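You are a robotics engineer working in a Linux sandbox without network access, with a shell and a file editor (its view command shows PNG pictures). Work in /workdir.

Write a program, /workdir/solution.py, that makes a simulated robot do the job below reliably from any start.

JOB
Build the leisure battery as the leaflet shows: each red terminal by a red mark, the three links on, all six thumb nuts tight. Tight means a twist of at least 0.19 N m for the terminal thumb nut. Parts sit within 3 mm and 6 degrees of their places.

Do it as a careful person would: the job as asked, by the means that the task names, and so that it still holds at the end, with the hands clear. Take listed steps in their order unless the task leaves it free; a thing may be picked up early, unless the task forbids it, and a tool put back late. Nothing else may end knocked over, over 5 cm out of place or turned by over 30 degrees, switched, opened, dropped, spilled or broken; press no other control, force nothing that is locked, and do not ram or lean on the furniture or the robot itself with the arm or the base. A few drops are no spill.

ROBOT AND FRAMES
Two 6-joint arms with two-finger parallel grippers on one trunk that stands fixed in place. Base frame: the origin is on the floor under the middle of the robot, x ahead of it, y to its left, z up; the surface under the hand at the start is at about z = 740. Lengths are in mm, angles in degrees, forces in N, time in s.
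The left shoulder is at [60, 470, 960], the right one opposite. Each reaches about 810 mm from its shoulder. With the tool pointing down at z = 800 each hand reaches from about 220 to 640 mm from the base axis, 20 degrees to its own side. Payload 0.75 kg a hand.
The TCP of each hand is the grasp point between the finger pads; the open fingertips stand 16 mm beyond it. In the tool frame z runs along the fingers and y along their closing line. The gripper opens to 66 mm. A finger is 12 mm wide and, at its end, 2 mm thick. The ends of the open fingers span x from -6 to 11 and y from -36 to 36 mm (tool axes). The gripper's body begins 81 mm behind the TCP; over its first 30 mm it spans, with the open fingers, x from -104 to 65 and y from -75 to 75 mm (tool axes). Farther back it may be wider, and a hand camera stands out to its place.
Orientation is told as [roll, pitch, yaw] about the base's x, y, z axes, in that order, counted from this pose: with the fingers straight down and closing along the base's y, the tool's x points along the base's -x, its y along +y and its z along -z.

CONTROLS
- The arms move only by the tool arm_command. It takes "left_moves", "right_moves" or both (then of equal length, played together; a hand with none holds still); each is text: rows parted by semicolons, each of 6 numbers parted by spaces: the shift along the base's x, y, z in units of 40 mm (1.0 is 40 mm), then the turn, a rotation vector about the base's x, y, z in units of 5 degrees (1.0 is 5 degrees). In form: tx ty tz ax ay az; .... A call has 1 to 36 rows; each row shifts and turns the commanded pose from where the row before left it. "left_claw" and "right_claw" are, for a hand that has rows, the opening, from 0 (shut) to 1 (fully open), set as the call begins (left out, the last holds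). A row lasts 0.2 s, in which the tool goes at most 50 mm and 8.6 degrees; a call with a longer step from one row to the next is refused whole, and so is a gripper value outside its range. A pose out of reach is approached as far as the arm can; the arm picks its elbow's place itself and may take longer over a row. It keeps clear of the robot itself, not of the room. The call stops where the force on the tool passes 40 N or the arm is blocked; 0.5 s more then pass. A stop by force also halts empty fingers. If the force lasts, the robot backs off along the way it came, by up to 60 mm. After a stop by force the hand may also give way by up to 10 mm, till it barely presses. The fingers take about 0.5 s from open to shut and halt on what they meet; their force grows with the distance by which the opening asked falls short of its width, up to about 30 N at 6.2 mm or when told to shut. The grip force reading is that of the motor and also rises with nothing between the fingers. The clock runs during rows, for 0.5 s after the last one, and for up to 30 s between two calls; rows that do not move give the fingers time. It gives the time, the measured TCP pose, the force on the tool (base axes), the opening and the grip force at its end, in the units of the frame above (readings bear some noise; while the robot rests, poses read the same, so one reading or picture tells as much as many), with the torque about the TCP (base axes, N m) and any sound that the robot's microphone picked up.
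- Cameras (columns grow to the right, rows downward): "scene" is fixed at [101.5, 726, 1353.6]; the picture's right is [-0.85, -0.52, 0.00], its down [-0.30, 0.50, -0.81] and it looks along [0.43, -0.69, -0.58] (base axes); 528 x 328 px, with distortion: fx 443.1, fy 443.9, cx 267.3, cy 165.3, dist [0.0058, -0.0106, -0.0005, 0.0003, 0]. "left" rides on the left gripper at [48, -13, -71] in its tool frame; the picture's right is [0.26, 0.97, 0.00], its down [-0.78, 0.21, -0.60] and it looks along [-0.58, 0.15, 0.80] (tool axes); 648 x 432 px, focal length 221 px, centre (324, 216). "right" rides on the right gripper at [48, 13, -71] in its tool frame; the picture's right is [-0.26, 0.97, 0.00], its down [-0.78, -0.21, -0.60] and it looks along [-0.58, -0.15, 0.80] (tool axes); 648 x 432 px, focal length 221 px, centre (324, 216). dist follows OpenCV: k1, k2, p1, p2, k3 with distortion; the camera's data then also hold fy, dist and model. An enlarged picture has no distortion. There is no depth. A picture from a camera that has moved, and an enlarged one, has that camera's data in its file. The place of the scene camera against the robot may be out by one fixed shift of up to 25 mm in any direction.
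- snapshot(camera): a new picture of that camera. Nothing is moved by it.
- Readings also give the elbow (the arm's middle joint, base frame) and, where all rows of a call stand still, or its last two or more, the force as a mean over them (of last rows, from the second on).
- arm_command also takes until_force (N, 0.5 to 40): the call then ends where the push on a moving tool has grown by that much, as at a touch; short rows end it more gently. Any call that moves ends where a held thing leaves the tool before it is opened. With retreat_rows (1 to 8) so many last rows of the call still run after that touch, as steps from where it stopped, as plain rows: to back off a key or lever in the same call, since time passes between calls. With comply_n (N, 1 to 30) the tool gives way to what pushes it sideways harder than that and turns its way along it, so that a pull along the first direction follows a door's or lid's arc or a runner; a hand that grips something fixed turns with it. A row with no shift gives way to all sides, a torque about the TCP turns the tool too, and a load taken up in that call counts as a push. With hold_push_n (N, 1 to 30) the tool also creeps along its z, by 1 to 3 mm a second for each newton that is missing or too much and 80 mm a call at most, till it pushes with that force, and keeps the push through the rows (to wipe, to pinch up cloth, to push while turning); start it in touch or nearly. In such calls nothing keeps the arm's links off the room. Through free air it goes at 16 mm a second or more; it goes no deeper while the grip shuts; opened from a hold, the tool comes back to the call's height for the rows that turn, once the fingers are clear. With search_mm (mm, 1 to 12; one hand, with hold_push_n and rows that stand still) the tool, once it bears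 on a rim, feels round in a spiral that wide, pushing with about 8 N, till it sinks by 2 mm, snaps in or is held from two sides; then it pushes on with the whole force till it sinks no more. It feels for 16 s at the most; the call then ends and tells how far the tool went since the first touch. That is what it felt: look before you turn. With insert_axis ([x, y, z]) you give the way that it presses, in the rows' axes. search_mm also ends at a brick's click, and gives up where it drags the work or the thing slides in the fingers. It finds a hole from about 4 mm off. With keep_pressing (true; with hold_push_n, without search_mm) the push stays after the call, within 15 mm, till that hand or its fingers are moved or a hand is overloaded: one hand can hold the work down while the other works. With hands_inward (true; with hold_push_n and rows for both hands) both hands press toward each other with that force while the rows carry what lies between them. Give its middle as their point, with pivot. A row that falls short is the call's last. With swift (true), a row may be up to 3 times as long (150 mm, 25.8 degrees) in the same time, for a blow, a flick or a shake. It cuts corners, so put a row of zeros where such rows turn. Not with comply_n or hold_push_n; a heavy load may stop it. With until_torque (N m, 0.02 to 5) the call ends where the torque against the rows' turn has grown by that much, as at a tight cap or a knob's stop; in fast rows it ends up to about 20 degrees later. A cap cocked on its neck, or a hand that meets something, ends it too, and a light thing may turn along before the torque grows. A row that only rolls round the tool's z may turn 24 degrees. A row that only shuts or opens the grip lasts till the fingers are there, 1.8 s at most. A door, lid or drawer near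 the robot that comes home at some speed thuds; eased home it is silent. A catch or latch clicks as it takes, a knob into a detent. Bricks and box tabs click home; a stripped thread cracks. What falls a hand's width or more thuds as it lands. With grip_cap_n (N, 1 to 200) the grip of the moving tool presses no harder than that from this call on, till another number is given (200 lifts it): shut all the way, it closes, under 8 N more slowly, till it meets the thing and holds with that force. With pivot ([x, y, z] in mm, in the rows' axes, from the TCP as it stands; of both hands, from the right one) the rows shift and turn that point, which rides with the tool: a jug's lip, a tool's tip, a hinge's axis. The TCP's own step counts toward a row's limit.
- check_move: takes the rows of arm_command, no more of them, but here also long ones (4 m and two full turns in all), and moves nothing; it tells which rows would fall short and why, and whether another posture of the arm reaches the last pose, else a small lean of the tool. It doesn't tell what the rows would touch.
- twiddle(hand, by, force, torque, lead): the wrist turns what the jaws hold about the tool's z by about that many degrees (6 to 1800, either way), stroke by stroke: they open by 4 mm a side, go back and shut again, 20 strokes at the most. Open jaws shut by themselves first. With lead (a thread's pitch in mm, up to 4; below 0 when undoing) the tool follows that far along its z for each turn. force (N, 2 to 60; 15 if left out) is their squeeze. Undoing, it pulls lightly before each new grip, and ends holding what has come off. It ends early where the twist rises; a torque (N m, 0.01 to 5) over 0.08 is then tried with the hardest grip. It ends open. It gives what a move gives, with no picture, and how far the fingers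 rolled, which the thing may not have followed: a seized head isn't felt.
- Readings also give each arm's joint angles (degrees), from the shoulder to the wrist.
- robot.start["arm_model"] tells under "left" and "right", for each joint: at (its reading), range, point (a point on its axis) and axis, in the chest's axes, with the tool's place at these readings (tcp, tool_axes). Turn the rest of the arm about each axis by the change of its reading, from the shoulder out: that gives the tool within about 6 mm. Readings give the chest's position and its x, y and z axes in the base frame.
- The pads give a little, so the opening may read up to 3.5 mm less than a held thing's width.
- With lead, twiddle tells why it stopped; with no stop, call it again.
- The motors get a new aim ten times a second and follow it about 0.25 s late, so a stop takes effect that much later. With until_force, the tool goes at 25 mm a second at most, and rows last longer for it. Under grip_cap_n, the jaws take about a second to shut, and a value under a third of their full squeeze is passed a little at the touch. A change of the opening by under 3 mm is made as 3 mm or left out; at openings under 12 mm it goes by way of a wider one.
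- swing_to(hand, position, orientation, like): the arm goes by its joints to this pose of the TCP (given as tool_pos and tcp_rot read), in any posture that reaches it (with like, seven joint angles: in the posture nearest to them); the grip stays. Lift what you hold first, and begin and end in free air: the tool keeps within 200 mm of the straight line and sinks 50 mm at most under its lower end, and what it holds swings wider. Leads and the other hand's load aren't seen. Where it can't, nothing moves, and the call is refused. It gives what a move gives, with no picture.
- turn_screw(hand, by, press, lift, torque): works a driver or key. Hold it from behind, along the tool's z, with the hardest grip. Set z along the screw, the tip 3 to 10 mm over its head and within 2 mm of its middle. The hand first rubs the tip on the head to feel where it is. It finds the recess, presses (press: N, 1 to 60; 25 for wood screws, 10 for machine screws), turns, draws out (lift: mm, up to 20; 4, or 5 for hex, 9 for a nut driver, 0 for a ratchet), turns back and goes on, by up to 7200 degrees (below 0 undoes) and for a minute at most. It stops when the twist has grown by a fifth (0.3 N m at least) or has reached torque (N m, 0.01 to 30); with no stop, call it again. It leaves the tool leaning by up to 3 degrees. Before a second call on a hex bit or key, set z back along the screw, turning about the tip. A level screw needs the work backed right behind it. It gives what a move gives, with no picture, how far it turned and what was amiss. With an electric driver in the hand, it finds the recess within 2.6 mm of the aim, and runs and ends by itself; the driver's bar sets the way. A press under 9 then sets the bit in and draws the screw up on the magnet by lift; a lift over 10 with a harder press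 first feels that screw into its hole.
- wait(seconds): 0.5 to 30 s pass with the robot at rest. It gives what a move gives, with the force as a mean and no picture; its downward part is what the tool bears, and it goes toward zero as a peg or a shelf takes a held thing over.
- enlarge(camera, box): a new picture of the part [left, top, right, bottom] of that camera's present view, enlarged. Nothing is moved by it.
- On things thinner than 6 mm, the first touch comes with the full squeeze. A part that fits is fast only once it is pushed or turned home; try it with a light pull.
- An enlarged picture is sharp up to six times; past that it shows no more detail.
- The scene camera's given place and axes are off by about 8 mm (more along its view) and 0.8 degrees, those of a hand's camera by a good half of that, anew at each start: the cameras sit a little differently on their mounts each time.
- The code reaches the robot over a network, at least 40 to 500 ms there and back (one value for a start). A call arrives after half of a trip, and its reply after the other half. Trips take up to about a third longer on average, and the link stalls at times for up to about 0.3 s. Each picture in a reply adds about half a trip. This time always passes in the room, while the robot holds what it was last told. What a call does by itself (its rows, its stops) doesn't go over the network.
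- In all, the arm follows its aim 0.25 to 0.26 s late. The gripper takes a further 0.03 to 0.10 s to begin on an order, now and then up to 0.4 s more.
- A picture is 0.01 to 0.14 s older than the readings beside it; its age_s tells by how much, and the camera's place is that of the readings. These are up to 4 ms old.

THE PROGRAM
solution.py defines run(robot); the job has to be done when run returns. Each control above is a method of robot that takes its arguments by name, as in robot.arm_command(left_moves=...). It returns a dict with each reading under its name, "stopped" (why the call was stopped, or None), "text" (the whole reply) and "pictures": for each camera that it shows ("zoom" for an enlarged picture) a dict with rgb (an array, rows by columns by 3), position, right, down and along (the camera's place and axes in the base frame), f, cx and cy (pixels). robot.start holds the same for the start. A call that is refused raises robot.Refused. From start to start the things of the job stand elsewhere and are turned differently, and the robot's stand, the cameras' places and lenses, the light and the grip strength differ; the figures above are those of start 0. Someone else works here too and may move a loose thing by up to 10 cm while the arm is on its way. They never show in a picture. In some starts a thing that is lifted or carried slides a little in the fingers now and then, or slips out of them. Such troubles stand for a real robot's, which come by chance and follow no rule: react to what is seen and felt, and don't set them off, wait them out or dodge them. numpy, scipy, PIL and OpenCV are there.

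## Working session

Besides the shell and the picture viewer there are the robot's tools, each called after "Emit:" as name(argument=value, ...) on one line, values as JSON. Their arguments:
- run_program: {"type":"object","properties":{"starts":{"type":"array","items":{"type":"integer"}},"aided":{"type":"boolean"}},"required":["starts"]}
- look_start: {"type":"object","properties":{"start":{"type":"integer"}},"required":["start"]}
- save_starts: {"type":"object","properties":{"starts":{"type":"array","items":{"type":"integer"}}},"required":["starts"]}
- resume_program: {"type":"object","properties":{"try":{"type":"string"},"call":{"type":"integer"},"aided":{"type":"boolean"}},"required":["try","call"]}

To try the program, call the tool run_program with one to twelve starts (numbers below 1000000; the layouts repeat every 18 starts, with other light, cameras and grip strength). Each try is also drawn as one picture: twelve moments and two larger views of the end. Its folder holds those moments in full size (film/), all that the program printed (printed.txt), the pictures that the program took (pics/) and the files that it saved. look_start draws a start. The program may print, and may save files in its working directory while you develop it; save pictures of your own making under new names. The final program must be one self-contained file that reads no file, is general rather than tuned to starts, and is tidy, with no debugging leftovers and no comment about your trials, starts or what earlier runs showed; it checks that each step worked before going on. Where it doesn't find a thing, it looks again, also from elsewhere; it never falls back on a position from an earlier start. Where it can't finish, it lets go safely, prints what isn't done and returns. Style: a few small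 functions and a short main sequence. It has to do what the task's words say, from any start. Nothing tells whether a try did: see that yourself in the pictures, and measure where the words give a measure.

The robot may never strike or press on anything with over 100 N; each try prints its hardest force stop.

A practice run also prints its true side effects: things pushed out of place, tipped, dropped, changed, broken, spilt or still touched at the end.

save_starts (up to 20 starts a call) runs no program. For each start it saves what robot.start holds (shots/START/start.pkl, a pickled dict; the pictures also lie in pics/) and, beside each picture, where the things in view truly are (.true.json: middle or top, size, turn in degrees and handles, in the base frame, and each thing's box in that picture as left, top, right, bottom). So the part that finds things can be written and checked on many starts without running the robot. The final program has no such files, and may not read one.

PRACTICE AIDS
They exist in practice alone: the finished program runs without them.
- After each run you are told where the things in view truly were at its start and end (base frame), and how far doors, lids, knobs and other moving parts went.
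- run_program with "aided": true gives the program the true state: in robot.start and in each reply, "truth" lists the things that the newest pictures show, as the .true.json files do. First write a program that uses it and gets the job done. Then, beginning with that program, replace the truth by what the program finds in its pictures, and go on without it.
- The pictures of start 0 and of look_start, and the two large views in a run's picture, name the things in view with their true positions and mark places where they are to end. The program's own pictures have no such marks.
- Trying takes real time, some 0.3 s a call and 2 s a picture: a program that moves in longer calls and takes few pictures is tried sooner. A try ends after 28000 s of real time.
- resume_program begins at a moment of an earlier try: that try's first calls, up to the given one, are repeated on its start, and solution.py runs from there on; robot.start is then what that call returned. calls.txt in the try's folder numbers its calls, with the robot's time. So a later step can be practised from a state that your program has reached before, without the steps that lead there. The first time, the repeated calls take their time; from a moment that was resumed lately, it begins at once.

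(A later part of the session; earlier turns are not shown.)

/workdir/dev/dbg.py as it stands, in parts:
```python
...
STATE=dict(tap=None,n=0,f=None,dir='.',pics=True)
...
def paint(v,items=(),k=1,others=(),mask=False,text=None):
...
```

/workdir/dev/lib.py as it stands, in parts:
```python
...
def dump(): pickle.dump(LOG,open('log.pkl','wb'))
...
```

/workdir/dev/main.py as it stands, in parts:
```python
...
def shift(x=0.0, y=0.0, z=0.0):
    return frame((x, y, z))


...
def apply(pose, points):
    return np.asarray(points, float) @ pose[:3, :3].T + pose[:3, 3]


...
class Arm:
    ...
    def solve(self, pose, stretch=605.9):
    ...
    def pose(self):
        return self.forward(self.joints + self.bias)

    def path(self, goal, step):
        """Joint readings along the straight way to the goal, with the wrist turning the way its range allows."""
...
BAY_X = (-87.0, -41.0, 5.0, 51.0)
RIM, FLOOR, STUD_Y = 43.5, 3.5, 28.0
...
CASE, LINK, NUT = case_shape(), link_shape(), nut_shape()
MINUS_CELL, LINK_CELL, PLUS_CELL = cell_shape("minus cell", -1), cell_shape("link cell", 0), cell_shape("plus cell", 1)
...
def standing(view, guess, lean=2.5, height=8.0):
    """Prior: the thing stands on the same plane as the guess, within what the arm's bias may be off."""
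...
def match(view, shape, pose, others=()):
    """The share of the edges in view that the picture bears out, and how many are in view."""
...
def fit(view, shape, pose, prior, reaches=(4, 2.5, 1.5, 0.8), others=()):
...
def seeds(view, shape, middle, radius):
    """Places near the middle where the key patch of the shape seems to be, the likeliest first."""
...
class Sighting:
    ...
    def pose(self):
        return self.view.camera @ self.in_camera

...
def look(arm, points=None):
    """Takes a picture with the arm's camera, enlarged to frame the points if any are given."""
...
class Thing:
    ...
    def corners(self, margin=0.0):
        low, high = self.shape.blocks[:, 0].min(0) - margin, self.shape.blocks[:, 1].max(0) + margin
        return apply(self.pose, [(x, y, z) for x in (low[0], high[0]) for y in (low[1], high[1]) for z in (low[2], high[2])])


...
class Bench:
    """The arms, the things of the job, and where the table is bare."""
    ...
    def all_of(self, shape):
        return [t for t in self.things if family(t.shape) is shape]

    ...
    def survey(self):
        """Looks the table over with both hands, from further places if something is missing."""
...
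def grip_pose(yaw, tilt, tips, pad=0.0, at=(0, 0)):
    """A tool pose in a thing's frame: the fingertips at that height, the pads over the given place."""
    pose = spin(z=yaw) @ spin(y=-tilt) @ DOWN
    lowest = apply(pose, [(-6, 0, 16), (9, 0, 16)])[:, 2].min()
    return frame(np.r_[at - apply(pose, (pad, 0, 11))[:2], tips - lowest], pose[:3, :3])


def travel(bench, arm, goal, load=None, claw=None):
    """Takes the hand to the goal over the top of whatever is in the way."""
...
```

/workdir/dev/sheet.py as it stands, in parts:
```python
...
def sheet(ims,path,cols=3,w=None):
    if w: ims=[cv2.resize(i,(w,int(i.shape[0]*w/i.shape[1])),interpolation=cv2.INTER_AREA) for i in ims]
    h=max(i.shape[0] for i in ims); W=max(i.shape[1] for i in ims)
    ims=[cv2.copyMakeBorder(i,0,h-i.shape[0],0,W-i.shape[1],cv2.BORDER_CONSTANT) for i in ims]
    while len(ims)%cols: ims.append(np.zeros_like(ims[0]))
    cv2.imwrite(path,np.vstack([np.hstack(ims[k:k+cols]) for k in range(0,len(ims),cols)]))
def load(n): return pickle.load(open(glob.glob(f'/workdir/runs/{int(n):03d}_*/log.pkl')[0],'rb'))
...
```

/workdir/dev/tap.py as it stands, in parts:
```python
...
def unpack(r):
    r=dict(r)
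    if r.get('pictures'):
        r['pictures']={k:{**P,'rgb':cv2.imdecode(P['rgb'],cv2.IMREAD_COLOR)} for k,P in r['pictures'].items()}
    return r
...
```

```bash
cd /workdir; cat src/b_shapes.py src/c_vision.py
```

```text
# ---------------------------------------------------------------- shapes of the parts

TINTS = {"light": (1 / 3, 1 / 3, 1 / 3), "red": (1, -0.5, -0.5), "blue": (-1, 0, 1), "green": (-0.5, 1, -0.5),
         "yellow": (0.2, 0.8, -1), "white": (0, 0, 1), "any": (0, 0, 0)}
TINTS.update({"not " + name: tuple(-v for v in weights) for name, weights in list(TINTS.items())})
BAY_X = (-87.0, -41.0, 5.0, 51.0)
RIM, FLOOR, STUD_Y = 43.5, 3.5, 28.0


def line(a, b, inward, tint, count, skyline=False):
    """Edge samples as rows: point, direction, inward normal, what the inside has more of, skyline-only flag."""
    a, b = np.array(a, float), np.array(b, float)
    along = (b - a) / np.linalg.norm(b - a)
    return [np.r_[a + (b - a) * s, along, inward, TINTS[tint], skyline] for s in (np.arange(count) + 1) / (count + 1)]


def oblong(x, y, z, size, tint, counts, skyline=False):
    w, l = size[0] / 2, size[1] / 2
    return [row for s in (-1, 1) for row in
            line((x - w, y + s * l, z), (x + w, y + s * l, z), (0, -s, 0), tint, counts[0], skyline)
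            + line((x + s * w, y - l, z), (x + s * w, y + l, z), (-s, 0, 0), tint, counts[1], skyline)]


def circle(x, y, z, radius, tint, count, skyline=False):
    angles = np.arange(count) * 2 * np.pi / count
    return [np.r_[x + radius * c, y + radius * s, z, -s, c, 0, -c, -s, 0, TINTS[tint], skyline]
            for c, s in zip(np.cos(angles), np.sin(angles))]


def block(x, y, size, low, high):
    return [x - size[0] / 2, y - size[1] / 2, low], [x + size[0] / 2, y + size[1] / 2, high]


class Shape:
    """Edges to fit, blocks that fill it, and a patch to spot it by: place, tint, radius, least rough score."""

    def __init__(self, name, edges, blocks=(), key=None, turns=360):
        self.name, self.key, self.turns = name, key, turns
        self.edges, self.blocks = np.array(edges), np.array(blocks, float).reshape(-1, 2, 3)
        self.middle = self.edges[:, :3].mean(0) * UP


def case_shape():
    edges = oblong(0, 0, RIM, (228, 118), "blue", (18, 9), True) + oblong(95, 0, RIM + 3, (28, 90), "green", (4, 12))
    for bay, x in enumerate(BAY_X):
        red = STUD_SIDE[bay]
        edges += oblong(x, 0, RIM, (41.2, 91.2), "not light", (4, 8))
        edges += oblong(x, 52.5 * red, RIM, (26, 9), "red", (5, 2))
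        edges += oblong(x, -52.5 * red, RIM, (26, 9), "not light", (3, 1))
    blocks = [block(0, 0, (228, 118), 0, RIM), block(95, 0, (14, 50), RIM, 49)]
    return Shape("case", edges, blocks, ((95, 0, RIM + 3), "green", 30, 0.025))


def cell_shape(name, cap):
    """A cell with its red terminal at +y; cap is the side (+1, -1 or 0) whose terminal is capped."""
    edges = oblong(0, 0, 79.5, (39.9, 90.1), "blue", (7, 16), True) + circle(0, 0, 98, 8.1, "light", 24, True)
    blocks = [block(0, 0, (40, 90), 0, 79.5), block(0, 0, (15, 15), 0, 98)]
    for side, tint in ((1, "red"), (-1, "not white")):
        y = STUD_Y * side
        edges += circle(0, y, 85, 14.1, tint, 32)
        edges += circle(0, y, 101, 11, tint, 20, True) if side == cap else circle(0, y, 86.5, 8.1, "white", 24)
        blocks += [block(0, y, (20, 20), 0, 101) if side == cap else block(0, y, (6, 6), 0, 98)]
    return Shape(name, edges, blocks, ((0, STUD_Y, 97 if cap == 1 else 85), "red", 14, 0.08))


def link_shape():
    edges = oblong(0, 0, 2.3, (65.5, 17.6), "any", (18, 5)) + oblong(0, 0, 11.5, (15.8, 17.7), "yellow", (6, 6), True)
    edges += circle(-23, 0, 2.3, 4.15, "any", 14) + circle(23, 0, 2.3, 4.15, "any", 14)
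    return Shape("link", edges, [block(0, 0, (66, 18), 0, 2.3), block(0, 0, (17, 19), 0, 11.5)],
                 ((0, 0, 12), "yellow", 9, 0.06), 180)


def nut_shape():
    edges = circle(0, 0, 22, 12.55, "any", 40) + circle(0, 0, 22, 3.17, "not light", 20)
    return Shape("nut", edges, [block(0, 0, (24, 24), 0, 22)], ((0, 0, 22), "not light", 3.2, 0.085), 1)


def finger_shape(gap):
    edges = []
    for s in (1, -1):
        y = gap / 2 - 0.06
        near, outer, far = (8.5, s * y, 16), (8.5, s * (y + 1.64), 16), (-1.45, s * y, 16)
        edges += line(near, far, (0, 0.7 * s, -0.7), "not light", 6) + line(near, outer, -UP, "not light", 1)
        edges += line(outer, (13.65, s * (y + 13.22), -10), (-1, 0, 0), "not light", 14)
        edges += line(far, (-10.6, s * (y + 2.49), -10), (0, s, 0), "not light", 14)
    return Shape("fingers", edges)


STUD_SIDE = (1, -1, 1, -1)
CASE, LINK, NUT = case_shape(), link_shape(), nut_shape()
MINUS_CELL, LINK_CELL, PLUS_CELL = cell_shape("minus cell", -1), cell_shape("link cell", 0), cell_shape("plus cell", 1)
CELLS = (MINUS_CELL, LINK_CELL, PLUS_CELL)
FINGER = np.array([(9.5, -0.7, 17), (9.5, 3, 17), (-2.5, -0.7, 17), (-2.5, 3, 17), (15, 14, -10), (-12, 2, -10),
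                   (23, 38, -52), (23, 5, -52), (-32, 5, -60), (-32, 45, -60)])


# ---------------------------------------------------------------- seeing

class View:
    """A picture of a hand camera, with the joint readings at which it was taken."""

    def __init__(self, arm, picture):
        self.arm, self.gap = arm, arm.gap
        self.rgb = cv2.GaussianBlur(np.asarray(picture["rgb"], np.float32) / 255, (0, 0), 0.7)
        self.f, self.centre = picture["f"], np.array([picture["cx"], picture["cy"]]) - 0.5
        axes = np.array([picture["right"], picture["down"], picture["along"]]).T
        camera = frame(picture["position"], Rotation.from_matrix(axes).as_matrix())
        self.joints = arm.solve(camera @ inv(arm.told_mount))
        self.refresh()

    def follow(self, bias):
        self.tool = self.arm.forward(self.joints + bias)
        self.camera = self.tool @ self.arm.mount
        self.to_camera = inv(self.camera)

    def refresh(self):
        """Takes in the arm's present camera mount and joint bias, and marks what the fingers leave clear."""
        self.follow(self.arm.bias)
        self.clear = np.zeros(self.rgb.shape[:2], np.uint8)
        self.clear[3:-3, 3:-3] = 1
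        for s in (1, -1):
            corners = self.pixels(apply(self.tool, (FINGER + (0, self.gap / 2, 0)) * (1, s, 1)))
            cv2.fillConvexPoly(self.clear, cv2.convexHull(np.round(corners).astype(np.int32)), 0)

    def pixels(self, points):
        p = apply(self.to_camera, points)
        return p[..., :2] / np.maximum(p[..., 2:], 1.0) * self.f + self.centre

    def sample(self, image, pixels):
        flat = np.clip(pixels, -5, 5000).reshape(-1, pixels.shape[-2], 2).astype(np.float32)
        values = cv2.remap(image, flat, None, cv2.INTER_LINEAR)
        return values.reshape(pixels.shape[:-1] + image.shape[2:])

    def hidden(self, points, things):
        """Which points lie behind the blocks of the things, given as (shape, pose)."""
        hit = np.zeros(len(points), bool)
        for shape, pose in things:
            start, eye = apply(inv(pose), points)[:, None], apply(inv(pose), self.camera[:3, 3])
            a = (shape.blocks[:, 0] + 0.05 - start) / (eye - start + 1e-9)
            b = (shape.blocks[:, 1] - 0.05 - start) / (eye - start + 1e-9)
            enter, leave = np.minimum(a, b).max(2), np.maximum(a, b).min(2)
            hit |= ((leave > np.maximum(enter, 0)) & (enter < 1)).any(1)
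        return hit

    def visible(self, shape, pose, others=()):
        points, inward = apply(pose, shape.edges[:, :3]), shape.edges[:, 6:9] @ pose[:3, :3].T
        rays = self.camera[:3, 3] - points
        far_side = (rays * inward).sum(1) > 0.02 * np.linalg.norm(rays, axis=1)
        seen = (self.sample(self.clear, self.pixels(points)) > 0) & (far_side | (shape.edges[:, 12] == 0))
        return seen & ~self.hidden(points, [(shape, pose), *others]) & (rays @ pose[:3, 2] > 0)

    def from_above(self, image, height, corner, size, grain=1.0):
        """The picture laid out on a level plane: rows run along x, columns along y."""
        plane = np.array([[0, grain, corner[0]], [grain, 0, corner[1]], [0, 0, height], [0, 0, 1]])
        lens = np.array([[self.f, 0, self.centre[0]], [0, self.f, self.centre[1]], [0, 0, 1]])
        warp = lens @ self.to_camera[:3] @ plane
        laid = cv2.warpPerspective(image, warp, size[::-1], flags=cv2.INTER_LINEAR | cv2.WARP_INVERSE_MAP)
        rows, columns = np.ogrid[:size[0], :size[1]]
        laid[warp[2, 0] * columns + warp[2, 1] * rows + warp[2, 2] < 10] = 0
        return laid


def contrast(change, tints):
    """How strongly a colour change across each edge agrees with what the edge should show."""
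    return np.where(tints.any(-1), (change * tints).sum(-1), np.linalg.norm(change, axis=-1) * 0.6)


def seek_edges(view, edges, pose, reach):
    """Looks across each edge, reach mm either way. Gives found pixels, normals, offsets and strengths."""
    at, ahead, inside = (view.pixels(apply(pose, edges[:, :3] + d))
                         for d in (0, 0.1 * edges[:, 3:6], 0.1 * edges[:, 6:9]))
    normal = (ahead - at)[:, ::-1] * (1, -1)
    normal /= np.linalg.norm(normal, axis=1, keepdims=True) + 1e-9
    scale = ((inside - at) * normal).sum(1) * 10
    normal *= np.sign(scale)[:, None]
    step = np.maximum(0.5, reach * abs(scale) / 5)
    ticks = np.arange(-8, 9)
    colours = view.sample(view.rgb, at[:, None] + (normal * step[:, None])[:, None] * ticks[:, None])
    strength = contrast(colours[:, 4:] + colours[:, 3:-1] - colours[:, 1:-3] - colours[:, :-4], edges[:, None, 9:12]) / 2
    best = np.argmax((strength * np.exp(-0.5 * (ticks[2:-2] / 5) ** 2))[:, 1:-1], axis=1) + 1
    a, b, c = (strength[np.arange(len(best)), best + k] for k in (-1, 0, 1))
    offset = (best - 6 + np.clip(0.5 * (a - c) / np.minimum(a - 2 * b + c, -1e-9), -1, 1)) * step
    return at + normal * offset[:, None], normal, offset / step, b


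def settle(view, edges, pose, reach, prior):
    """Moves the pose so that the edges lie on those in the picture; prior gives further residuals and slopes."""
    found, normal, _, strength = seek_edges(view, edges, pose, reach)
    for _ in range(4):
        points = apply(pose, edges[:, :3])
        p = apply(view.to_camera, points)
        miss = ((view.pixels(points) - found) * normal).sum(1)
        push = np.c_[normal, -(normal * p[:, :2]).sum(1) / p[:, 2]] * view.f / p[:, 2:] @ view.to_camera[:3, :3]
        slopes = np.c_[push, np.radians(np.cross(points - pose[:3, 3], push))]
        spread = np.maximum(0.4, reach * view.f / p[:, 2] / 3)
        weight = (strength > 0.02) / (1 + (miss / spread) ** 2) / (2 * spread) ** 2
        extra, extra_slopes = prior(pose)
        matrix = slopes.T * weight @ slopes + extra_slopes.T @ extra_slopes + 1e-3 * np.eye(6)
        change = -np.linalg.solve(matrix, slopes.T @ (weight * miss) + extra_slopes.T @ extra)
        pose = frame(pose[:3, 3] + change[:3], turn(change[3:]) @ pose[:3, :3])
    return pose


def standing(view, guess, lean=2.5, height=8.0):
    """Prior: the thing stands on the same plane as the guess, within what the arm's bias may be off."""
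    wrist, axis = apply(view.tool, (0, 0, -HAND)), guess[:3, 2]

    def prior(pose):
        up, lever = pose[:3, 2], wrist - pose[:3, 3]
        tip = np.degrees(np.cross(axis, up))
        slopes = np.zeros((4, 6))
        slopes[:3, 3:] = (np.eye(3) - np.outer(axis, axis)) / lean
        slopes[3] = np.r_[-up, np.radians(np.cross(up, lever))] / height
        return np.r_[tip / lean, (up @ lever - axis @ (wrist - guess[:3, 3])) / height], slopes
    return prior


def match(view, shape, pose, others=()):
    """The share of the edges in view that the picture bears out, and how many are in view."""
    edges = shape.edges[view.visible(shape, pose, others)]
    if len(edges) < 12:
        return 0.0, len(edges)
    _, _, offset, strength = seek_edges(view, edges, pose, 1.0)
    return float(np.mean((abs(offset) < 1.8) & (strength > 0.03))), len(edges)


def fit(view, shape, pose, prior, reaches=(4, 2.5, 1.5, 0.8), others=()):
    for reach in reaches:
        edges = shape.edges[view.visible(shape, pose, others)]
        if len(edges) < 12:
            break
        pose = settle(view, edges, pose, reach, prior)
    return pose


def rough_scores(view, edges, poses, width):
    """For many poses at once: how well the colours on both sides of the edges agree with the shape."""
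    sides = [view.pixels(np.einsum("nij,kj->nki", poses[:, :3, :3], edges[:, :3] + s * width * edges[:, 6:9])
                         + poses[:, None, :3, 3]) for s in (1, -1)]
    seen = (view.sample(view.clear, sides[0]) > 0) & (view.sample(view.clear, sides[1]) > 0)
    agreement = contrast(view.sample(view.rgb, sides[0]) - view.sample(view.rgb, sides[1]), edges[:, 9:12])
    return (np.clip(agreement, -0.1, 0.25) * seen).sum(1) / (seen.sum(1) + 0.2 * len(edges))


def seeds(view, shape, middle, radius):
    """Places near the middle where the key patch of the shape seems to be, the likeliest first."""
    (_, _, height), tint, size, least = shape.key
    grain = size / 4
    corner = np.asarray(middle) - radius - 4 * size
    cells = (int(2 * (radius + 4 * size) / grain),) * 2
    laid = view.from_above(view.rgb @ np.float32(TINTS[tint]), TABLE + height, corner, cells, grain)
    seen = view.from_above(view.clear, TABLE + height, corner, cells, grain).astype(np.float32)
    inner, outer = (cv2.GaussianBlur(laid * seen, (0, 0), s) / (cv2.GaussianBlur(seen, (0, 0), s) + 1e-3)
                    for s in (2.5, 6))
    response = (inner - outer) * seen
    peaks = np.argwhere((response == cv2.dilate(response, np.ones((9, 9)))) & (response > least * 0.4))
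    places = [corner + p * grain for p in sorted(peaks, key=lambda p: -response[tuple(p)])]
    return [p for p in places if np.linalg.norm(p - middle) < radius][:30]


class Sighting:
    """A shape fitted in a view."""

    def __init__(self, view, shape, pose, others=()):
        self.view, self.shape, self.in_camera = view, shape, view.to_camera @ pose
        self.share, self.count = match(view, shape, pose, others)
        self.score = (self.share - 0.6) * self.count
        self.sure = self.share > 0.75 and self.count > 0.4 * len(shape.edges)

    @property
    def pose(self):
        return self.view.camera @ self.in_camera

    @property
    def footing(self):
        """Where it stands on the table, going by its bearing alone."""
        eye, top = self.view.camera[:3, 3], apply(self.pose, self.shape.middle)
        x, y, _ = eye + (top - eye) * (TABLE + self.shape.middle[2] - eye[2]) / (top[2] - eye[2])
        return upright(x, y, yaw_of(self.pose))


def spot(view, shape, middle, radius, others=(), lean=2.5):
    """The things of that shape that stand on the table near the middle, the surest first."""
    key, _, size, least = shape.key
    width, found = float(np.clip(size / 5, 1.5, 4)), []
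    nudges = np.array([(0, 0), (1, 1), (1, -1), (-1, 1), (-1, -1)]) * width * 0.8
    tries = np.array([shift(*n) @ spin(z=yaw) @ shift(-key[0], -key[1])
                      for yaw in range(0, shape.turns, 5) for n in nudges])
    for seed in seeds(view, shape, middle, radius + np.hypot(*key[:2])):
        poses = upright(*seed) @ tries
        scores = rough_scores(view, shape.edges[::3], poses, width)
        if scores.max() > least:
            guess = poses[np.argmax(scores)]
            reaches = np.array([2.5, 1.6, 1, 0.6, 0.4]) * width
            found.append(Sighting(view, shape, fit(view, shape, guess, standing(view, guess, lean), reaches, others), others))
    return sorted((s for s in found if s.sure), key=lambda s: -s.score)


def calibrate(arm, views):
    """Finds where the camera sits on the hand from the outline of the fingertips in pictures of one framing."""
    view = views[0]
    kept, view.rgb = view.rgb, np.max([v.rgb for v in views], axis=0)
    view.clear[:] = 1
    edges, start = finger_shape(view.gap).edges, view.tool
    offsets = np.mgrid[-13:14:1.3, -10:11:1.3, -18:19:2.5].reshape(3, -1).T
    poses = np.array([view.camera @ frame(d) @ inv(arm.mount) for d in offsets])
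    pose = poses[np.argmax(rough_scores(view, edges, poses, 0.9))]

    def prior(guess):
        return turn_of(guess[:3, :3] @ start[:3, :3].T) / 0.4, np.c_[np.zeros((3, 3)), np.eye(3) / 0.4]
    for reach in (1.5, 1.0, 0.6, 0.4):
        pose = settle(view, edges, pose, reach, prior)
    share = np.mean(abs(seek_edges(view, edges, pose, 0.5)[2]) < 2)
    arm.mount, view.rgb = inv(pose) @ view.camera, kept
    return share


def look(arm, points=None):
    """Takes a picture with the arm's camera, enlarged to frame the points if any are given."""
    if points is None:
        return View(arm, arm.robot.snapshot(camera=arm.side)["pictures"][arm.side])
    p = apply(inv(arm.pose @ arm.mount), points)
    pixels = np.clip(p[:, :2] / np.maximum(p[:, 2:], 1) * 221 + (324, 216), 0, (648, 432))
    low, high = pixels.min(0), pixels.max(0)
    half = np.array([3, 2]) * int(np.clip(np.ceil(max((high - low) / (6, 4))), 27, 108))
    middle = np.clip(np.round((low + high) / 2), half, (648, 432) - half).astype(int)
    box = [int(v) for v in (*(middle - half), *(middle + half))]
    return View(arm, arm.robot.enlarge(camera=arm.side, box=box)["pictures"]["zoom"])


def family(shape):
    return LINK_CELL if shape in CELLS else shape


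def group(sightings, radius):
    """Sorts sightings into those of one and the same thing, the surest first, one to a view."""
    groups = []
    for s in sorted(sightings, key=lambda s: -s.score):
        at = s.footing
        near = [g for g in groups if family(g[0][0].shape) is family(s.shape)
                and (apart(g[0][1], at) < radius or s.shape is CASE)]
        if not near:
            groups.append([(s, at)])
            continue
        nearest = min(near, key=lambda g: apart(g[0][1], at))
        if all(other.view is not s.view for other, _ in nearest):
            nearest.append((s, at))
    return [[s for s, _ in g] for g in groups]


def tune(arms, views, groups):
    """Finds the joint biases with which the things stand level on the table, and in one place from all views."""
    def misses(biases):
        for arm, bias in zip(arms, biases.reshape(-1, 6)):
            arm.bias = bias
        for view in views:
            view.follow(view.arm.bias)
        out = [biases / np.tile([1, 1, 1.5, 2.5, 2.5, 3], len(arms))]
        for sightings in groups:
            places = np.array([s.footing[:2, 3] for s in sightings])
            out.append((places - places.mean(0)).ravel() / 2.5)
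            for s in sightings:
                pose, grain = s.pose, s.in_camera[2, 3] / s.view.f
                doubt = grain * (1 if s.shape is CASE else 3 if s.shape in CELLS else 12)
                out.append(np.r_[np.degrees(pose[:2, 2]) / (0.4 * doubt), (pose[2, 3] - TABLE) / (2 * doubt)])
        return np.concatenate(out)
    misses(optimize.least_squares(misses, np.concatenate([a.bias for a in arms]), loss="cauchy", max_nfev=15).x)


def level(sighting, height=TABLE):
    """Corrects the arm's joint bias so that the thing seen stands upright at that height."""
    view, doubt = sighting.view, np.diag([0, 0.4, 0.6, 1, 1, 0])

    def miss(bias):
        view.follow(bias)
        return np.r_[sighting.pose[:2, 2] * 500, sighting.pose[2, 3] - height]
    bias = view.arm.bias
    slopes = np.array([miss(bias + row * 0.1) - miss(bias) for row in doubt]).T * 10
    view.arm.bias = bias - doubt @ np.linalg.pinv(slopes) @ miss(bias)
    view.follow(view.arm.bias)
```

```bash
cd /workdir; cat src/d_bench.py src/e_hands.py; cat solution.py; cat dev/mk.py dev/dbg.py dev/tap.py dev/ov.py
```

```text
# ---------------------------------------------------------------- what is on the table

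GRID, CORNER, CELLS_ACROSS = 4.0, np.array([60.0, -720.0]), (200, 380)
WANTED = {CASE: 1, LINK_CELL: 4, LINK: 3, NUT: 6}
LOOKOUTS = (((250, 370, 1060, 0, 3), (250, 130, 1060, 0, 3), (410, 130, 1040, 0, -8), (470, 350, 1060, 0, -8)),
            ((330, 480, 1040, 0, 0), (300, 250, 1000, 180, 0), (260, 60, 980, 0, 8), (400, 70, 990, -35, -10),
             (480, 220, 990, -30, -10), (540, 420, 1020, 0, -10)))


class Thing:
    def __init__(self, shape, pose):
        self.shape, self.pose, self.seat = shape, pose, None

    def corners(self, margin=0.0):
        low, high = self.shape.blocks[:, 0].min(0) - margin, self.shape.blocks[:, 1].max(0) + margin
        return apply(self.pose, [(x, y, z) for x in (low[0], high[0]) for y in (low[1], high[1]) for z in (low[2], high[2])])


def grid_index(points):
    index = np.round((np.asarray(points)[..., :2] - CORNER) / GRID).astype(int)
    return tuple(np.moveaxis(np.clip(index, 0, np.array(CELLS_ACROSS) - 1), -1, 0))


def fill(image, corners, value):
    cv2.fillConvexPoly(image, cv2.convexHull(np.round(corners).astype(np.int32)), value)


def wood(view):
    red, green, blue = np.moveaxis(view.rgb, -1, 0) + 1e-3
    return (red > 0.3) & (green > 0.66 * red) & (green < 1.03 * red) & (blue > 0.3 * red) & (blue < 0.84 * red)


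class Bench:
    """The arms, the things of the job, and where the table is bare."""

    def __init__(self, robot):
        self.arms = [Arm(robot, "left"), Arm(robot, "right")]
        self.things, self.bare = [], None

    def all_of(self, shape):
        return [t for t in self.things if family(t.shape) is shape]

    def park(self, arm, claw=None):
        if arm.pose[2, 3] < 1000:
            arm.move(frame(np.r_[arm.pose[:2, 3], 1020], arm.pose[:3, :3]), step=45, rest=0)
        arm.move(upright(300, 420 * arm.sign, 0, 1070) @ DOWN, step=45, claw=claw, rest=0)

    def survey(self):
        """Looks the table over with both hands, from further places if something is missing."""
        views, sightings = [], []
        for arm in self.arms:
            self.park(arm, 66)
        for number, lookouts in enumerate(LOOKOUTS):
            for arm in self.arms:
                wide, near = [], []
                for x, y, z, yaw, pitch in lookouts:
                    arm.move(upright(x, y * arm.sign, yaw * arm.sign, z) @ spin(y=pitch) @ DOWN, step=45)
                    wide.append(look(arm))
                    near.append(look(arm, apply(arm.pose @ arm.mount, [(-160, -215, 221), (160, 0, 221)])))
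                self.park(arm)
                if number == 0 and calibrate(arm, wide) < 0.8:
                    raise Trouble("the %s camera does not see its fingertips" % arm.side)
                for view in wide + near:
                    view.refresh()
                    views.append(view)
                    sightings += [s for shape in (CASE, *CELLS, LINK, NUT)
                                  for s in spot(view, shape, (420, view.camera[1, 3]), 380)]
            for radius in (45, 25, 15):
                tune(self.arms, views, group(sightings, radius))
            self.note_things(group(sightings, 15))
            if len(self.things) == sum(WANTED.values()):
                break
        self.map_table(views)

    def note_things(self, groups):
        self.things = []
        for sightings in sorted(groups, key=lambda g: -sum(s.score for s in g)):
            best = sightings[0]
            if len(self.all_of(family(best.shape))) < WANTED[family(best.shape)] and best.share > 0.8:
                self.things.append(Thing(best.shape, best.footing))

    def map_table(self, views):
        seen, bare = np.zeros((2, *CELLS_ACROSS), np.float32)
        for view in views:
            clear = view.clear.copy()
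            for thing in self.things:
                fill(clear, view.pixels(thing.corners(5)), 0)
            seen += view.from_above(clear, TABLE, CORNER, CELLS_ACROSS, GRID)
            bare += view.from_above(clear * wood(view), TABLE, CORNER, CELLS_ACROSS, GRID)
        distance, nearest = ndimage.distance_transform_edt(seen == 0, return_indices=True)
        bare = ((bare > 0.55 * seen)[tuple(nearest)] & (distance < 45 / GRID)).astype(np.uint8)
        for thing in self.things:
            fill(bare, (thing.corners(8)[:, 1::-1] - CORNER[::-1]) / GRID, 1)
        self.bare = ndimage.binary_closing(bare)

    def heights(self, without=(), margin=5.0):
        """How high things stand over the table. What is not bare table may rise as steeply as the leaflet."""
        inside = ndimage.distance_transform_edt(~self.bare) * GRID
        heights = np.where(self.bare, 0, np.minimum(20 + 1.75 * inside, 270)).astype(np.float32)
        for thing in self.things:
            if thing not in without:
                layer = np.zeros_like(heights)
                fill(layer, (thing.corners(margin)[:, 1::-1] - CORNER[::-1]) / GRID, thing.corners()[:, 2].max() - TABLE)
                heights = np.maximum(heights, layer)
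        return heights


# ---------------------------------------------------------------- taking and carrying

def hand_points(gap):
    """Points on the outside of the fingers, the gripper's body and the camera, in the tool frame."""
    fingers = [(x, s * (gap / 2 + y), z) for z, xs, thick in
               ((16, (-6, 11), 3), (-10, (-11, 14), 14), (-40, (-22, 0, 21), 32), (-70, (-32, 0, 24), 45))
               for x in xs for y in (0, thick) for s in (1, -1)]
    body = [(x, y, z) for x in np.linspace(-104, 65, 10) for y in np.linspace(-75, 75, 9) for z in (-81, -115)]
    return np.array(fingers + body + [(x, y, -63) for x in (35, 62) for y in (-28, 0, 28)])


def overlap(heights, points):
    """How deep the points lie in what stands on the table (below zero: by how much they clear it)."""
    return float((heights[grid_index(points)] + TABLE - points[..., 2]).max())


def grip_pose(yaw, tilt, tips, pad=0.0, at=(0, 0)):
    """A tool pose in a thing's frame: the fingertips at that height, the pads over the given place."""
    pose = spin(z=yaw) @ spin(y=-tilt) @ DOWN
    lowest = apply(pose, [(-6, 0, 16), (9, 0, 16)])[:, 2].min()
    return frame(np.r_[at - apply(pose, (pad, 0, 11))[:2], tips - lowest], pose[:3, :3])


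def travel(bench, arm, goal, load=None, claw=None):
    """Takes the hand to the goal over the top of whatever is in the way."""
    points = hand_points(max(arm.gap, claw or 0))
    if load is not None:
        points = np.vstack([points, apply(inv(arm.pose), load.corners(0))])
    heights, start = bench.heights([load], 14), arm.pose
    way = np.array([apply(arm.forward(q + arm.bias), points) for q in arm.path(goal, 12)])
    levels = np.linspace(start[2, 3], goal[2, 3], len(way) + 1)[1:]
    top = max(level + overlap(heights, step) for level, step in zip(levels, way)) + 20
    top = min(max(top, start[2, 3], goal[2, 3]), 1060)
    for pose in (shift(z=top - start[2, 3]) @ start, shift(z=top - goal[2, 3]) @ goal):
        if apart(pose, goal) > 8 or top - goal[2, 3] > 8:
            arm.move(pose, claw=claw, rest=0)
    return arm.reach(goal, 4, tries=2, claw=claw)


def locate(bench, arm, thing, radius=25):
    """Finds the thing in a close picture and levels the arm's bias on it."""
    view = look(arm, thing.corners(12))
    others = [(t.shape, t.pose) for t in bench.things if t is not thing]
    shapes = CELLS if thing.shape in CELLS else [thing.shape]
    found = [s for shape in shapes for s in spot(view, shape, thing.pose[:2, 3], radius, others, 1.5)]
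    if not found:
        return False
    best = max(found, key=lambda s: s.score)
    DBG("locate", best.shape.name, best.share, best.count, (best.pose - thing.pose)[:3, 3], np.degrees(best.pose[:2, 2]), view=view, items=[(best.shape, best.pose)])  #DBG
    level(best)
    thing.shape, thing.pose = best.shape, best.footing
    return True
import sys,pickle; sys.path[:0]=['/workdir/dev']
from main import *
import dbg
from tap import Tap
def run(robot):
    robot=dbg.STATE['tap']=Tap(robot); B=Bench(robot); B.survey(); L,R=B.arms
    for t in B.things: DBG(t.shape.name,t.pose[:2,3],yaw_of(t.pose))
    cv2.imwrite('heights.png',cv2.resize(B.heights()[::-1,::-1].clip(0,255).astype(np.uint8),None,fx=3,fy=3))
    cell=[t for t in B.things if t.shape is MINUS_CELL][0]; case=B.all_of(CASE)[0]
    seat=shift(BAY_X[0],0,FLOOR)
    grip=min((grip_pose(y,0,83,2) for y in(90,-90)),key=lambda g:max(abs(L.solve(cell.pose@g)[5]),abs(L.solve(case.pose@seat@g)[5])))
    travel(B,L,cell.pose@grip@shift(z=-45),claw=66); print(locate(B,L,cell))
    L.reach(cell.pose@grip@shift(z=-22),1.5,claw=34); print(locate(B,L,cell))
    L.reach(cell.pose@grip,1.0,step=10)
    L.grasp(0); DBG('gap',L.gap); rel=inv(L.pose)@cell.pose
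    L.reach(shift(z=30)@L.pose,3,step=12,tries=2); cell.pose=L.pose@rel
    travel(B,L,case.pose@shift(BAY_X[0],0,RIM+15)@inv(rel),cell)
    for k in range(4):
        v=look(L,None if k==0 else np.vstack([apply(L.pose@rel,MINUS_CELL.edges[:,:3]),case.corners()[1::2]]))
        g=v.tool@rel; p=fit(v,cell.shape,g,standing(v,g,5,5)); s=Sighting(v,cell.shape,p); rel=inv(v.tool)@p
        o=[(cell.shape,p)]; c=fit(v,CASE,case.pose,standing(v,case.pose),(10,7,4,2.5,1.5,0.8),o); sc=Sighting(v,CASE,c,o)
        e=inv(c@seat)@p
        DBG('hover',s.share,s.count,sc.share,sc.count,'err',e[:3,3],turn_of(e[:3,:3]),'rel',(grip@rel)[:3,3],turn_of((grip@rel)[:3,:3]),view=v,items=[(cell.shape,p),(CASE,c)])
        level(sc); case.pose=sc.footing
        L.reach(case.pose@shift(BAY_X[0],0,RIM+6)@inv(rel),0.7,rel[:3,3],step=10)
    for a in B.arms: a.robot=None; a.reply=None
    pickle.dump(([dict(a.__dict__) for a in B.arms],[(t.shape.name,t.pose) for t in B.things],B.bare,rel),open('/workdir/tmp/state.pkl','wb')); print(robot.n)
import glob,sys
src="".join(open(f).read() for f in sorted(glob.glob('/workdir/src/[a-z]_*.py')))
open('/workdir/dev/main.py','w').write(src.replace("TABLE = 740.0","from dbg import DBG\nTABLE = 740.0",1))
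open('/workdir/dev/final.py','w').write("".join(l for l in src.splitlines(True) if not l.rstrip().endswith('#DBG')))
import numpy as np, cv2, os
np.set_printoptions(precision=1, suppress=True, linewidth=200)
STATE=dict(tap=None,n=0,f=None,dir='.',pics=True)
def fmt(a): return '%.2f'%a if isinstance(a,(float,np.floating)) else str(a)
def DBG(*a,view=None,items=(),others=()):
    if STATE['tap'] is None: return
    if STATE['f'] is None: STATE['f']=open(STATE['dir']+'/dbg.txt','w'); os.makedirs(STATE['dir']+'/ov',exist_ok=True)
    n=STATE['tap'].n; s='%d '%n+' '.join(map(fmt,a)); STATE['f'].write(s+'\n'); STATE['f'].flush()
    if view is not None and STATE['pics']:
        cv2.imwrite(STATE['dir']+'/ov/%04d_%s.jpg'%(n,a[0].split()[0]),paint(view,items,others=others,text=s[:64]))
def paint(v,items=(),k=1,others=(),mask=False,text=None):
    from main import seek_edges,apply
    im=np.clip(v.rgb[:,:,::-1]*255,0,255).astype(np.uint8)
    if mask: im[v.clear==0]=im[v.clear==0]//2+np.array([60,0,60],np.uint8)
    im=cv2.resize(im,None,fx=k,fy=k,interpolation=cv2.INTER_CUBIC)
    for shape,pose,*lab in items:
        e=shape.edges[v.visible(shape,pose,list(others)+[(i[0],i[1]) for i in items if i[1] is not pose])]
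        if not len(e): continue
        _,_,off,st=seek_edges(v,e,pose,1.0); U=v.pixels(apply(pose,e[:,:3]))
        for u,o,s in zip(U,off,st):
            cv2.circle(im,tuple(np.round(((u+0.5)*k-0.5)*4).astype(int).tolist()),6,(0,255,0) if abs(o)<1.8 and s>0.03 else (255,0,255),-1,cv2.LINE_AA,2)
        if lab: cv2.putText(im,lab[0],tuple((U.mean(0)*k+10).astype(int).tolist()),0,0.5,(255,0,0),1)
    if text: cv2.putText(im,text,(4,18),0,0.55,(0,0,0),3); cv2.putText(im,text,(4,18),0,0.55,(0,255,255),1)
    return im
"""records every call, for offline replay"""
import pickle, numpy as np, cv2, time, glob, copy
def pack(r):
    r=dict(r)
    if r.get('pictures'):
        r['pictures']={k:{**P,'rgb':cv2.imencode('.png',np.asarray(P['rgb']),[cv2.IMWRITE_PNG_COMPRESSION,1])[1]} for k,P in r['pictures'].items()}
    return r
def unpack(r):
    r=dict(r)
    if r.get('pictures'):
        r['pictures']={k:{**P,'rgb':cv2.imdecode(P['rgb'],cv2.IMREAD_COLOR)} for k,P in r['pictures'].items()}
    return r
class Tap:
    def __init__(s,robot):
        s.robot=robot; s.start=robot.start; s.Refused=robot.Refused; s.f=open('tap.pkl','wb'); s.n=0; s.put('start',{},robot.start); s.last=robot.start
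    def put(s,name,k,r): pickle.dump((name,k,pack(r)),s.f); s.f.flush()
    def note(s,**k): s.put('note',k,{})
    def __getattr__(s,name):
        def f(**k):
            r=getattr(s.robot,name)(**k); s.n+=1; s.put(name,k,r); s.last=r; return r
        return f
def rundir(n): return glob.glob(f'/workdir/runs/{int(n):03d}_*')[0]
def records(n):
    out=[]
    with open(rundir(n)+'/tap.pkl','rb') as f:
        while True:
            try: out.append(pickle.load(f))
            except (EOFError,pickle.UnpicklingError): return out
"""ov.py RUN[_start] from to [cols] [width] [pattern]"""
import sys,glob,cv2,os
from sheet import sheet
a=sys.argv; r=a[1].split('_'); d=glob.glob('/workdir/runs/%03d_start%s'%(int(r[0]),r[1] if len(r)>1 else '*'))[0] if a[1]!='re' else '/workdir/tmp/re'
F=[f for f in sorted(glob.glob(d+'/ov/*.jpg')) if int(a[2])<=int(os.path.basename(f)[:4])<=int(a[3]) and (len(a)<7 or any(p in f for p in a[6].split(',')))]
sheet([cv2.imread(f) for f in F[:20]],'/workdir/tmp/s.png',int(a[4]) if len(a)>4 else 3,int(a[5]) if len(a)>5 else None); print(len(F))
```

```bash
cd /workdir; cat runs/012_start5/dbg.txt | tail -45; cat runs/012_start5/calls.txt | tail -25 | cut -c1-160; ls runs/012_start5/pics | tail -14; cat dev/sheet.py; cd dev; python3 -c "
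from sheet import sheet
import cv2
sheet([cv2.imread('/workdir/runs/012_start5/pics/%s_zoom.png'%k) for k in ('086','088')],'/workdir/tmp/s.png',2,None)"
```

```text
66 case [496.4 236.5] -77.52
66 link [473.9  49. ] 85.28
66 nut [410.4 -11.4] -1.23
66 nut [482.6 -21.3] -19.03
66 link [541.1  10. ] 73.68
66 nut [327.6 -82.9] 3.06
66 link cell [336.7 464.5] -117.71
66 nut [ 520.4 -138.9] 9.05
66 nut [358.7   8. ] 1.36
66 link [345.7 177.5] 128.30
66 nut [ 263.5 -125.1] -16.41
66 link cell [337.6 284.1] -35.69
66 plus cell [597.1 541.2] -11.19
66 minus cell [424.4 564.8] -94.85
69 reach left [-1.8 -0.3 -1.1] [ 0.1 -0.2  0.1] [-0.   0.1 -0.3 -0.2  0.1  0.2]
71 reach left [ 1.  -0.1  0.1] [ 0.1 -0.1 -0.2] [ 0.1 -0.2  0.3 -0.1 -0.2 -0. ]
73 reach left [-0.4  2.6  0.6] [-0.3  0.1  0. ] [ 0.2  0.3 -0.3  0.4  0.1 -0. ]
74 reach left [-0.6 -2.1 -2. ] [ 0.2 -0.2  0.3] [-0.2 -0.3  0.1 -0.4  0.1  0.3]
75 reach left [0.9 0.5 2.7] [-0.1  0.2 -0.1] [ 0.   0.3  0.1  0.2 -0.3 -0.2]
76 reach left [-0.9  0.  -1.6] [0.1 0.1 0. ] [ 0.  -0.  -0.4 -0.1  0.5  0.1]
77 reach left [-0.5 -0.1  0.3] [ 0.  -0.4 -0.1] [ 0.  -0.1  0.2 -0.2 -0.4  0. ]
78 gap 15.50
79 reach left [ 2.6 -0.7  5.2] [ 0.3  0.9 -0.2] [ 0.   0.7  0.2  0.1  0.1 -0.2]
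80 reach left [-1.  -0.4  0. ] [0.2 0.  0.3] [ 0.   0.2 -0.3 -0.3  0.2  0.5]
83 reach left [-0.9  0.9  1.1] [-0.  -0.2 -0.7] [ 0.1  0.1  0.1  0.2 -0.3 -0.7]
84 hover 0.95 93 0.96 137 err [-4.6  4.4 49.7] [1.3 1.1 0.8] rel [-1.4  0.7 -2.8] [ 0.7  0.8 -0.1]
85 reach left [ 1.1 -0.4  1.6] [0.  0.2 0.2] [-0.1  0.1  0.2 -0.1 -0.1  0.2]
86 reach left [-1.7 -0.9 -2. ] [ 0.2 -0.   0.1] [ 0.1  0.  -0.5 -0.2  0.3  0.3]
87 reach left [-1.1  0.5  0.8] [-0.2 -0.3 -0.4] [-0.1  0.   0.1  0.3 -0.3 -0.6]
88 reach left [ 3.6 -1.2  1.6] [0.2 0.6 0.7] [-0.1  0.1  0.2 -0.5  0.1  0.9]
89 reach left [-4.8 -1.2 -4.4] [ 0.1 -0.6 -0.6] [ 0.1 -0.  -0.9  0.2  0.3 -0.6]
90 hover 0.90 94 0.93 138 err [ 0.3  5.3 50.5] [0.6 0.2 0.6] rel [-1.8  0.8 -2.8] [ 0.8  1.1 -0.1]
91 reach left [0.7 0.2 1.6] [-0.   0.1 -0.2] [ 0.   0.1  0.2 -0.1 -0.2 -0.1]
92 reach left [ 0.5  1.  -0.6] [-0.2  0.2  0.1] [ 0.   0.1 -0.2  0.1  0.5  0.1]
93 reach left [-0.4 -0.3  0.9] [ 0.1 -0.1  0. ] [ 0.   0.1  0.1 -0.1 -0.3  0.1]
94 hover 0.91 94 0.92 141 err [-0.4  0.5 45.3] [ 0.  0. -0.] rel [-1.7  0.8 -2.8] [ 0.8  1.  -0.1]
95 reach left [-0.4  0.1  0.8] [ 0.  -0.1  0.1] [ 0.  -0.   0.2  0.  -0.3  0.1]
96 hover 0.90 94 0.92 140 err [-0.9  0.6 45.5] [ 0.1  0.1 -0.1] rel [-1.7  0.9 -2.8] [ 0.8  1.  -0.1]
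97 reach left [0.9 1.2 0.3] [-0.1  0.1 -0.3] [ 0.  -0.1  0.2  0.1  0.  -0.3]
98 reach left [ 0.5  0.5 -0.7] [-0.   0.1 -0.1] [ 0.  -0.1 -0.  -0.   0.2 -0.1]
99 reach left [-1.  -0.9  1.8] [ 0.1 -0.1 -0. ] [-0.   0.3 -0.1 -0.  -0.3 -0. ]
100 reach left [1.  0.  0.8] [-0.2  0.3  0.5] [-0.   0.2 -0.2 -0.   0.3  0.4]
101 reach left [0.3 0.7 0.6] [-0.  -0.1 -0.1] [-0.  -0.1  0.3  0.1 -0.3 -0.1]
77 169.7 s arm_command
78 171.4 s arm_command
79 173.1 s arm_command
80 174.3 s arm_command
81 175.8 s arm_command
82 178.3 s arm_command
83 179.7 s arm_command
84 180.1 s snapshot
85 181.6 s arm_command
86 182.9 s arm_command
87 184.1 s arm_command
88 185.4 s arm_command
89 186.7 s arm_command
90 187.0 s enlarge
91 188.5 s arm_command
92 189.8 s arm_command
93 191.1 s arm_command
94 191.4 s enlarge
95 192.9 s arm_command
96 193.3 s enlarge
97 194.8 s arm_command
98 196.1 s arm_command
99 197.3 s arm_command
100 198.6 s arm_command
101 199.8 s arm_command
080_zoom.json
080_zoom.png
086_zoom.json
086_zoom.png
088_zoom.json
088_zoom.png
102_left.json
102_left.png
109_zoom.json
109_zoom.png
113_zoom.json
113_zoom.png
115_zoom.json
115_zoom.png
import sys,pickle,glob,cv2,numpy as np
def sheet(ims,path,cols=3,w=None):
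    if w: ims=[cv2.resize(i,(w,int(i.shape[0]*w/i.shape[1])),interpolation=cv2.INTER_AREA) for i in ims]
    h=max(i.shape[0] for i in ims); W=max(i.shape[1] for i in ims)
    ims=[cv2.copyMakeBorder(i,0,h-i.shape[0],0,W-i.shape[1],cv2.BORDER_CONSTANT) for i in ims]
    while len(ims)%cols: ims.append(np.zeros_like(ims[0]))
    cv2.imwrite(path,np.vstack([np.hstack(ims[k:k+cols]) for k in range(0,len(ims),cols)]))
def load(n): return pickle.load(open(glob.glob(f'/workdir/runs/{int(n):03d}_*/log.pkl')[0],'rb'))
if __name__=='__main__':
    L=[e for e in load(sys.argv[1]) if e['kind']=='pic']; ims=[]
    for i,e in enumerate(L):
        if sys.argv[2]=='all' or e['tag'] in sys.argv[2].split(',') or str(i) in sys.argv[2].split(','):
            im=e['P']['rgb'][:,:,::-1].copy(); cv2.putText(im,f"{i} {e['tag']}",(5,22),0,0.7,(0,255,0),2); ims.append(im)
    sheet(ims,'/workdir/tmp/s.png',int(sys.argv[3]) if len(sys.argv)>3 else 3,int(sys.argv[4]) if len(sys.argv)>4 else None)
```

View /workdir/tmp/s.png

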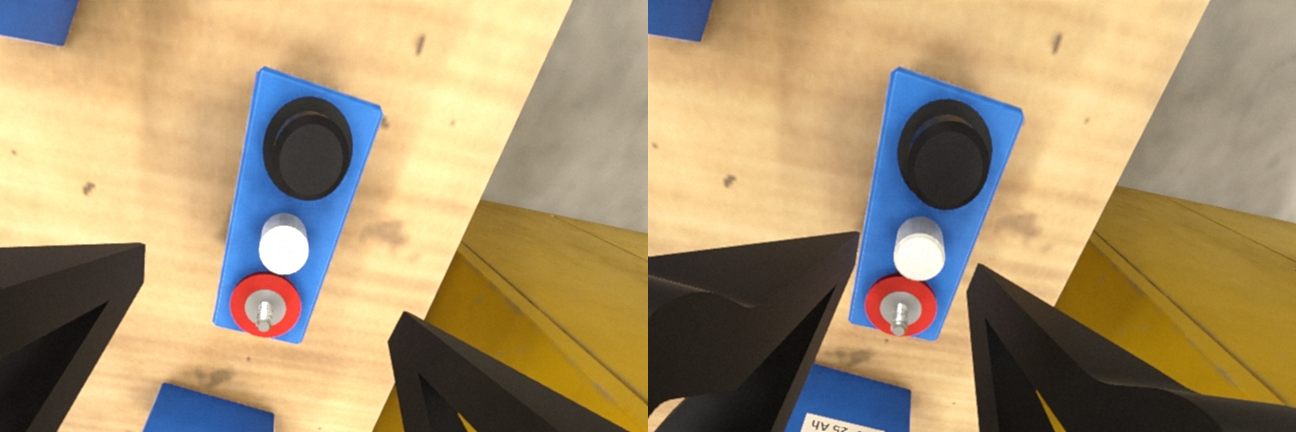

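```bash
cd /workdir; cat > dev/replay.py <<'E'
"""offline replay of a tap.pkl: replay.py RUN[_start] -> runs solution.run on the recorded replies"""
import sys,glob,pickle,os,numpy as np
sys.path[:0]=['/workdir/dev','/workdir']
from tap import unpack
class End(BaseException): pass
class Refused(Exception): pass
def rdir(r):
    r=str(r).split('_'); return glob.glob('/workdir/runs/%03d_start%s'%(int(r[0]),r[1] if len(r)>1 else '*'))[0]
def recs(r):
    out=[]
    with open(rdir(r)+'/tap.pkl','rb') as f:
        while True:
            try: out.append(pickle.load(f))
            except (EOFError,pickle.UnpicklingError): return [o for o in out if o[0]!='note']
class Replay:
    Refused=Refused
    def __init__(s,r,until=None):
        s.R=recs(r); s.start=unpack(s.R[0][2]); s.n=0; s.until=until or len(s.R)-1; s.last=s.start
    def note(s,**k): pass
    def __getattr__(s,name):
        def f(**k):
            if s.n>=s.until or s.R[s.n+1][0]!=name: raise End(s.n,name)
            s.n+=1; s.last=unpack(s.R[s.n][2]); return s.last
        return f
def setup(r,until=None):
    import dbg,shutil
    shutil.rmtree('/workdir/tmp/re',ignore_errors=True); os.makedirs('/workdir/tmp/re'); dbg.STATE.update(dir='/workdir/tmp/re',f=None)
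    robot=dbg.STATE['tap']=Replay(r,until); return robot
E
cat > tmp/t1.py <<'E'
import sys; sys.path[:0]=['/workdir/dev']
from replay import *
from main import *
import dbg
robot=setup('12'); B=Bench(robot); B.survey(); L,R=B.arms
cell=[t for t in B.things if t.shape is MINUS_CELL][0]; case=B.all_of(CASE)[0]
seat=shift(BAY_X[0],0,FLOOR)
grip=min((grip_pose(y,0,83,2) for y in(90,-90)),key=lambda g:max(abs(L.solve(cell.pose@g)[5]),abs(L.solve(case.pose@seat@g)[5])))
travel(B,L,cell.pose@grip@shift(z=-45),claw=66)
view=look(L,cell.corners(12)); print(robot.n)
for a in B.arms: a.robot=None
pickle.dump((B,view),open('/workdir/tmp/t1.pkl','wb'))
print(cell.pose[:3,3],apply(cell.pose,(0,28,85)),seeds(view,MINUS_CELL,cell.pose[:2,3],25+28))
others=[(t.shape,t.pose) for t in B.things if t is not cell]
p=fit(view,MINUS_CELL,cell.pose,standing(view,cell.pose)); print(match(view,MINUS_CELL,p,others),len(MINUS_CELL.edges))
cv2.imwrite('/workdir/tmp/s.png',dbg.paint(view,[(MINUS_CELL,p)],2,mask=True))
E
time python3 tmp/t1.py
```

```text
70
[424.4 564.8 740. ] [452.3 562.5 825. ] [array([416.9, 532.8]), array([413.4, 599.3])]
(0.9276315789473685, 152) 178
real	0m37.740s
user	0m37.810s
sys	0m0.424s
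```

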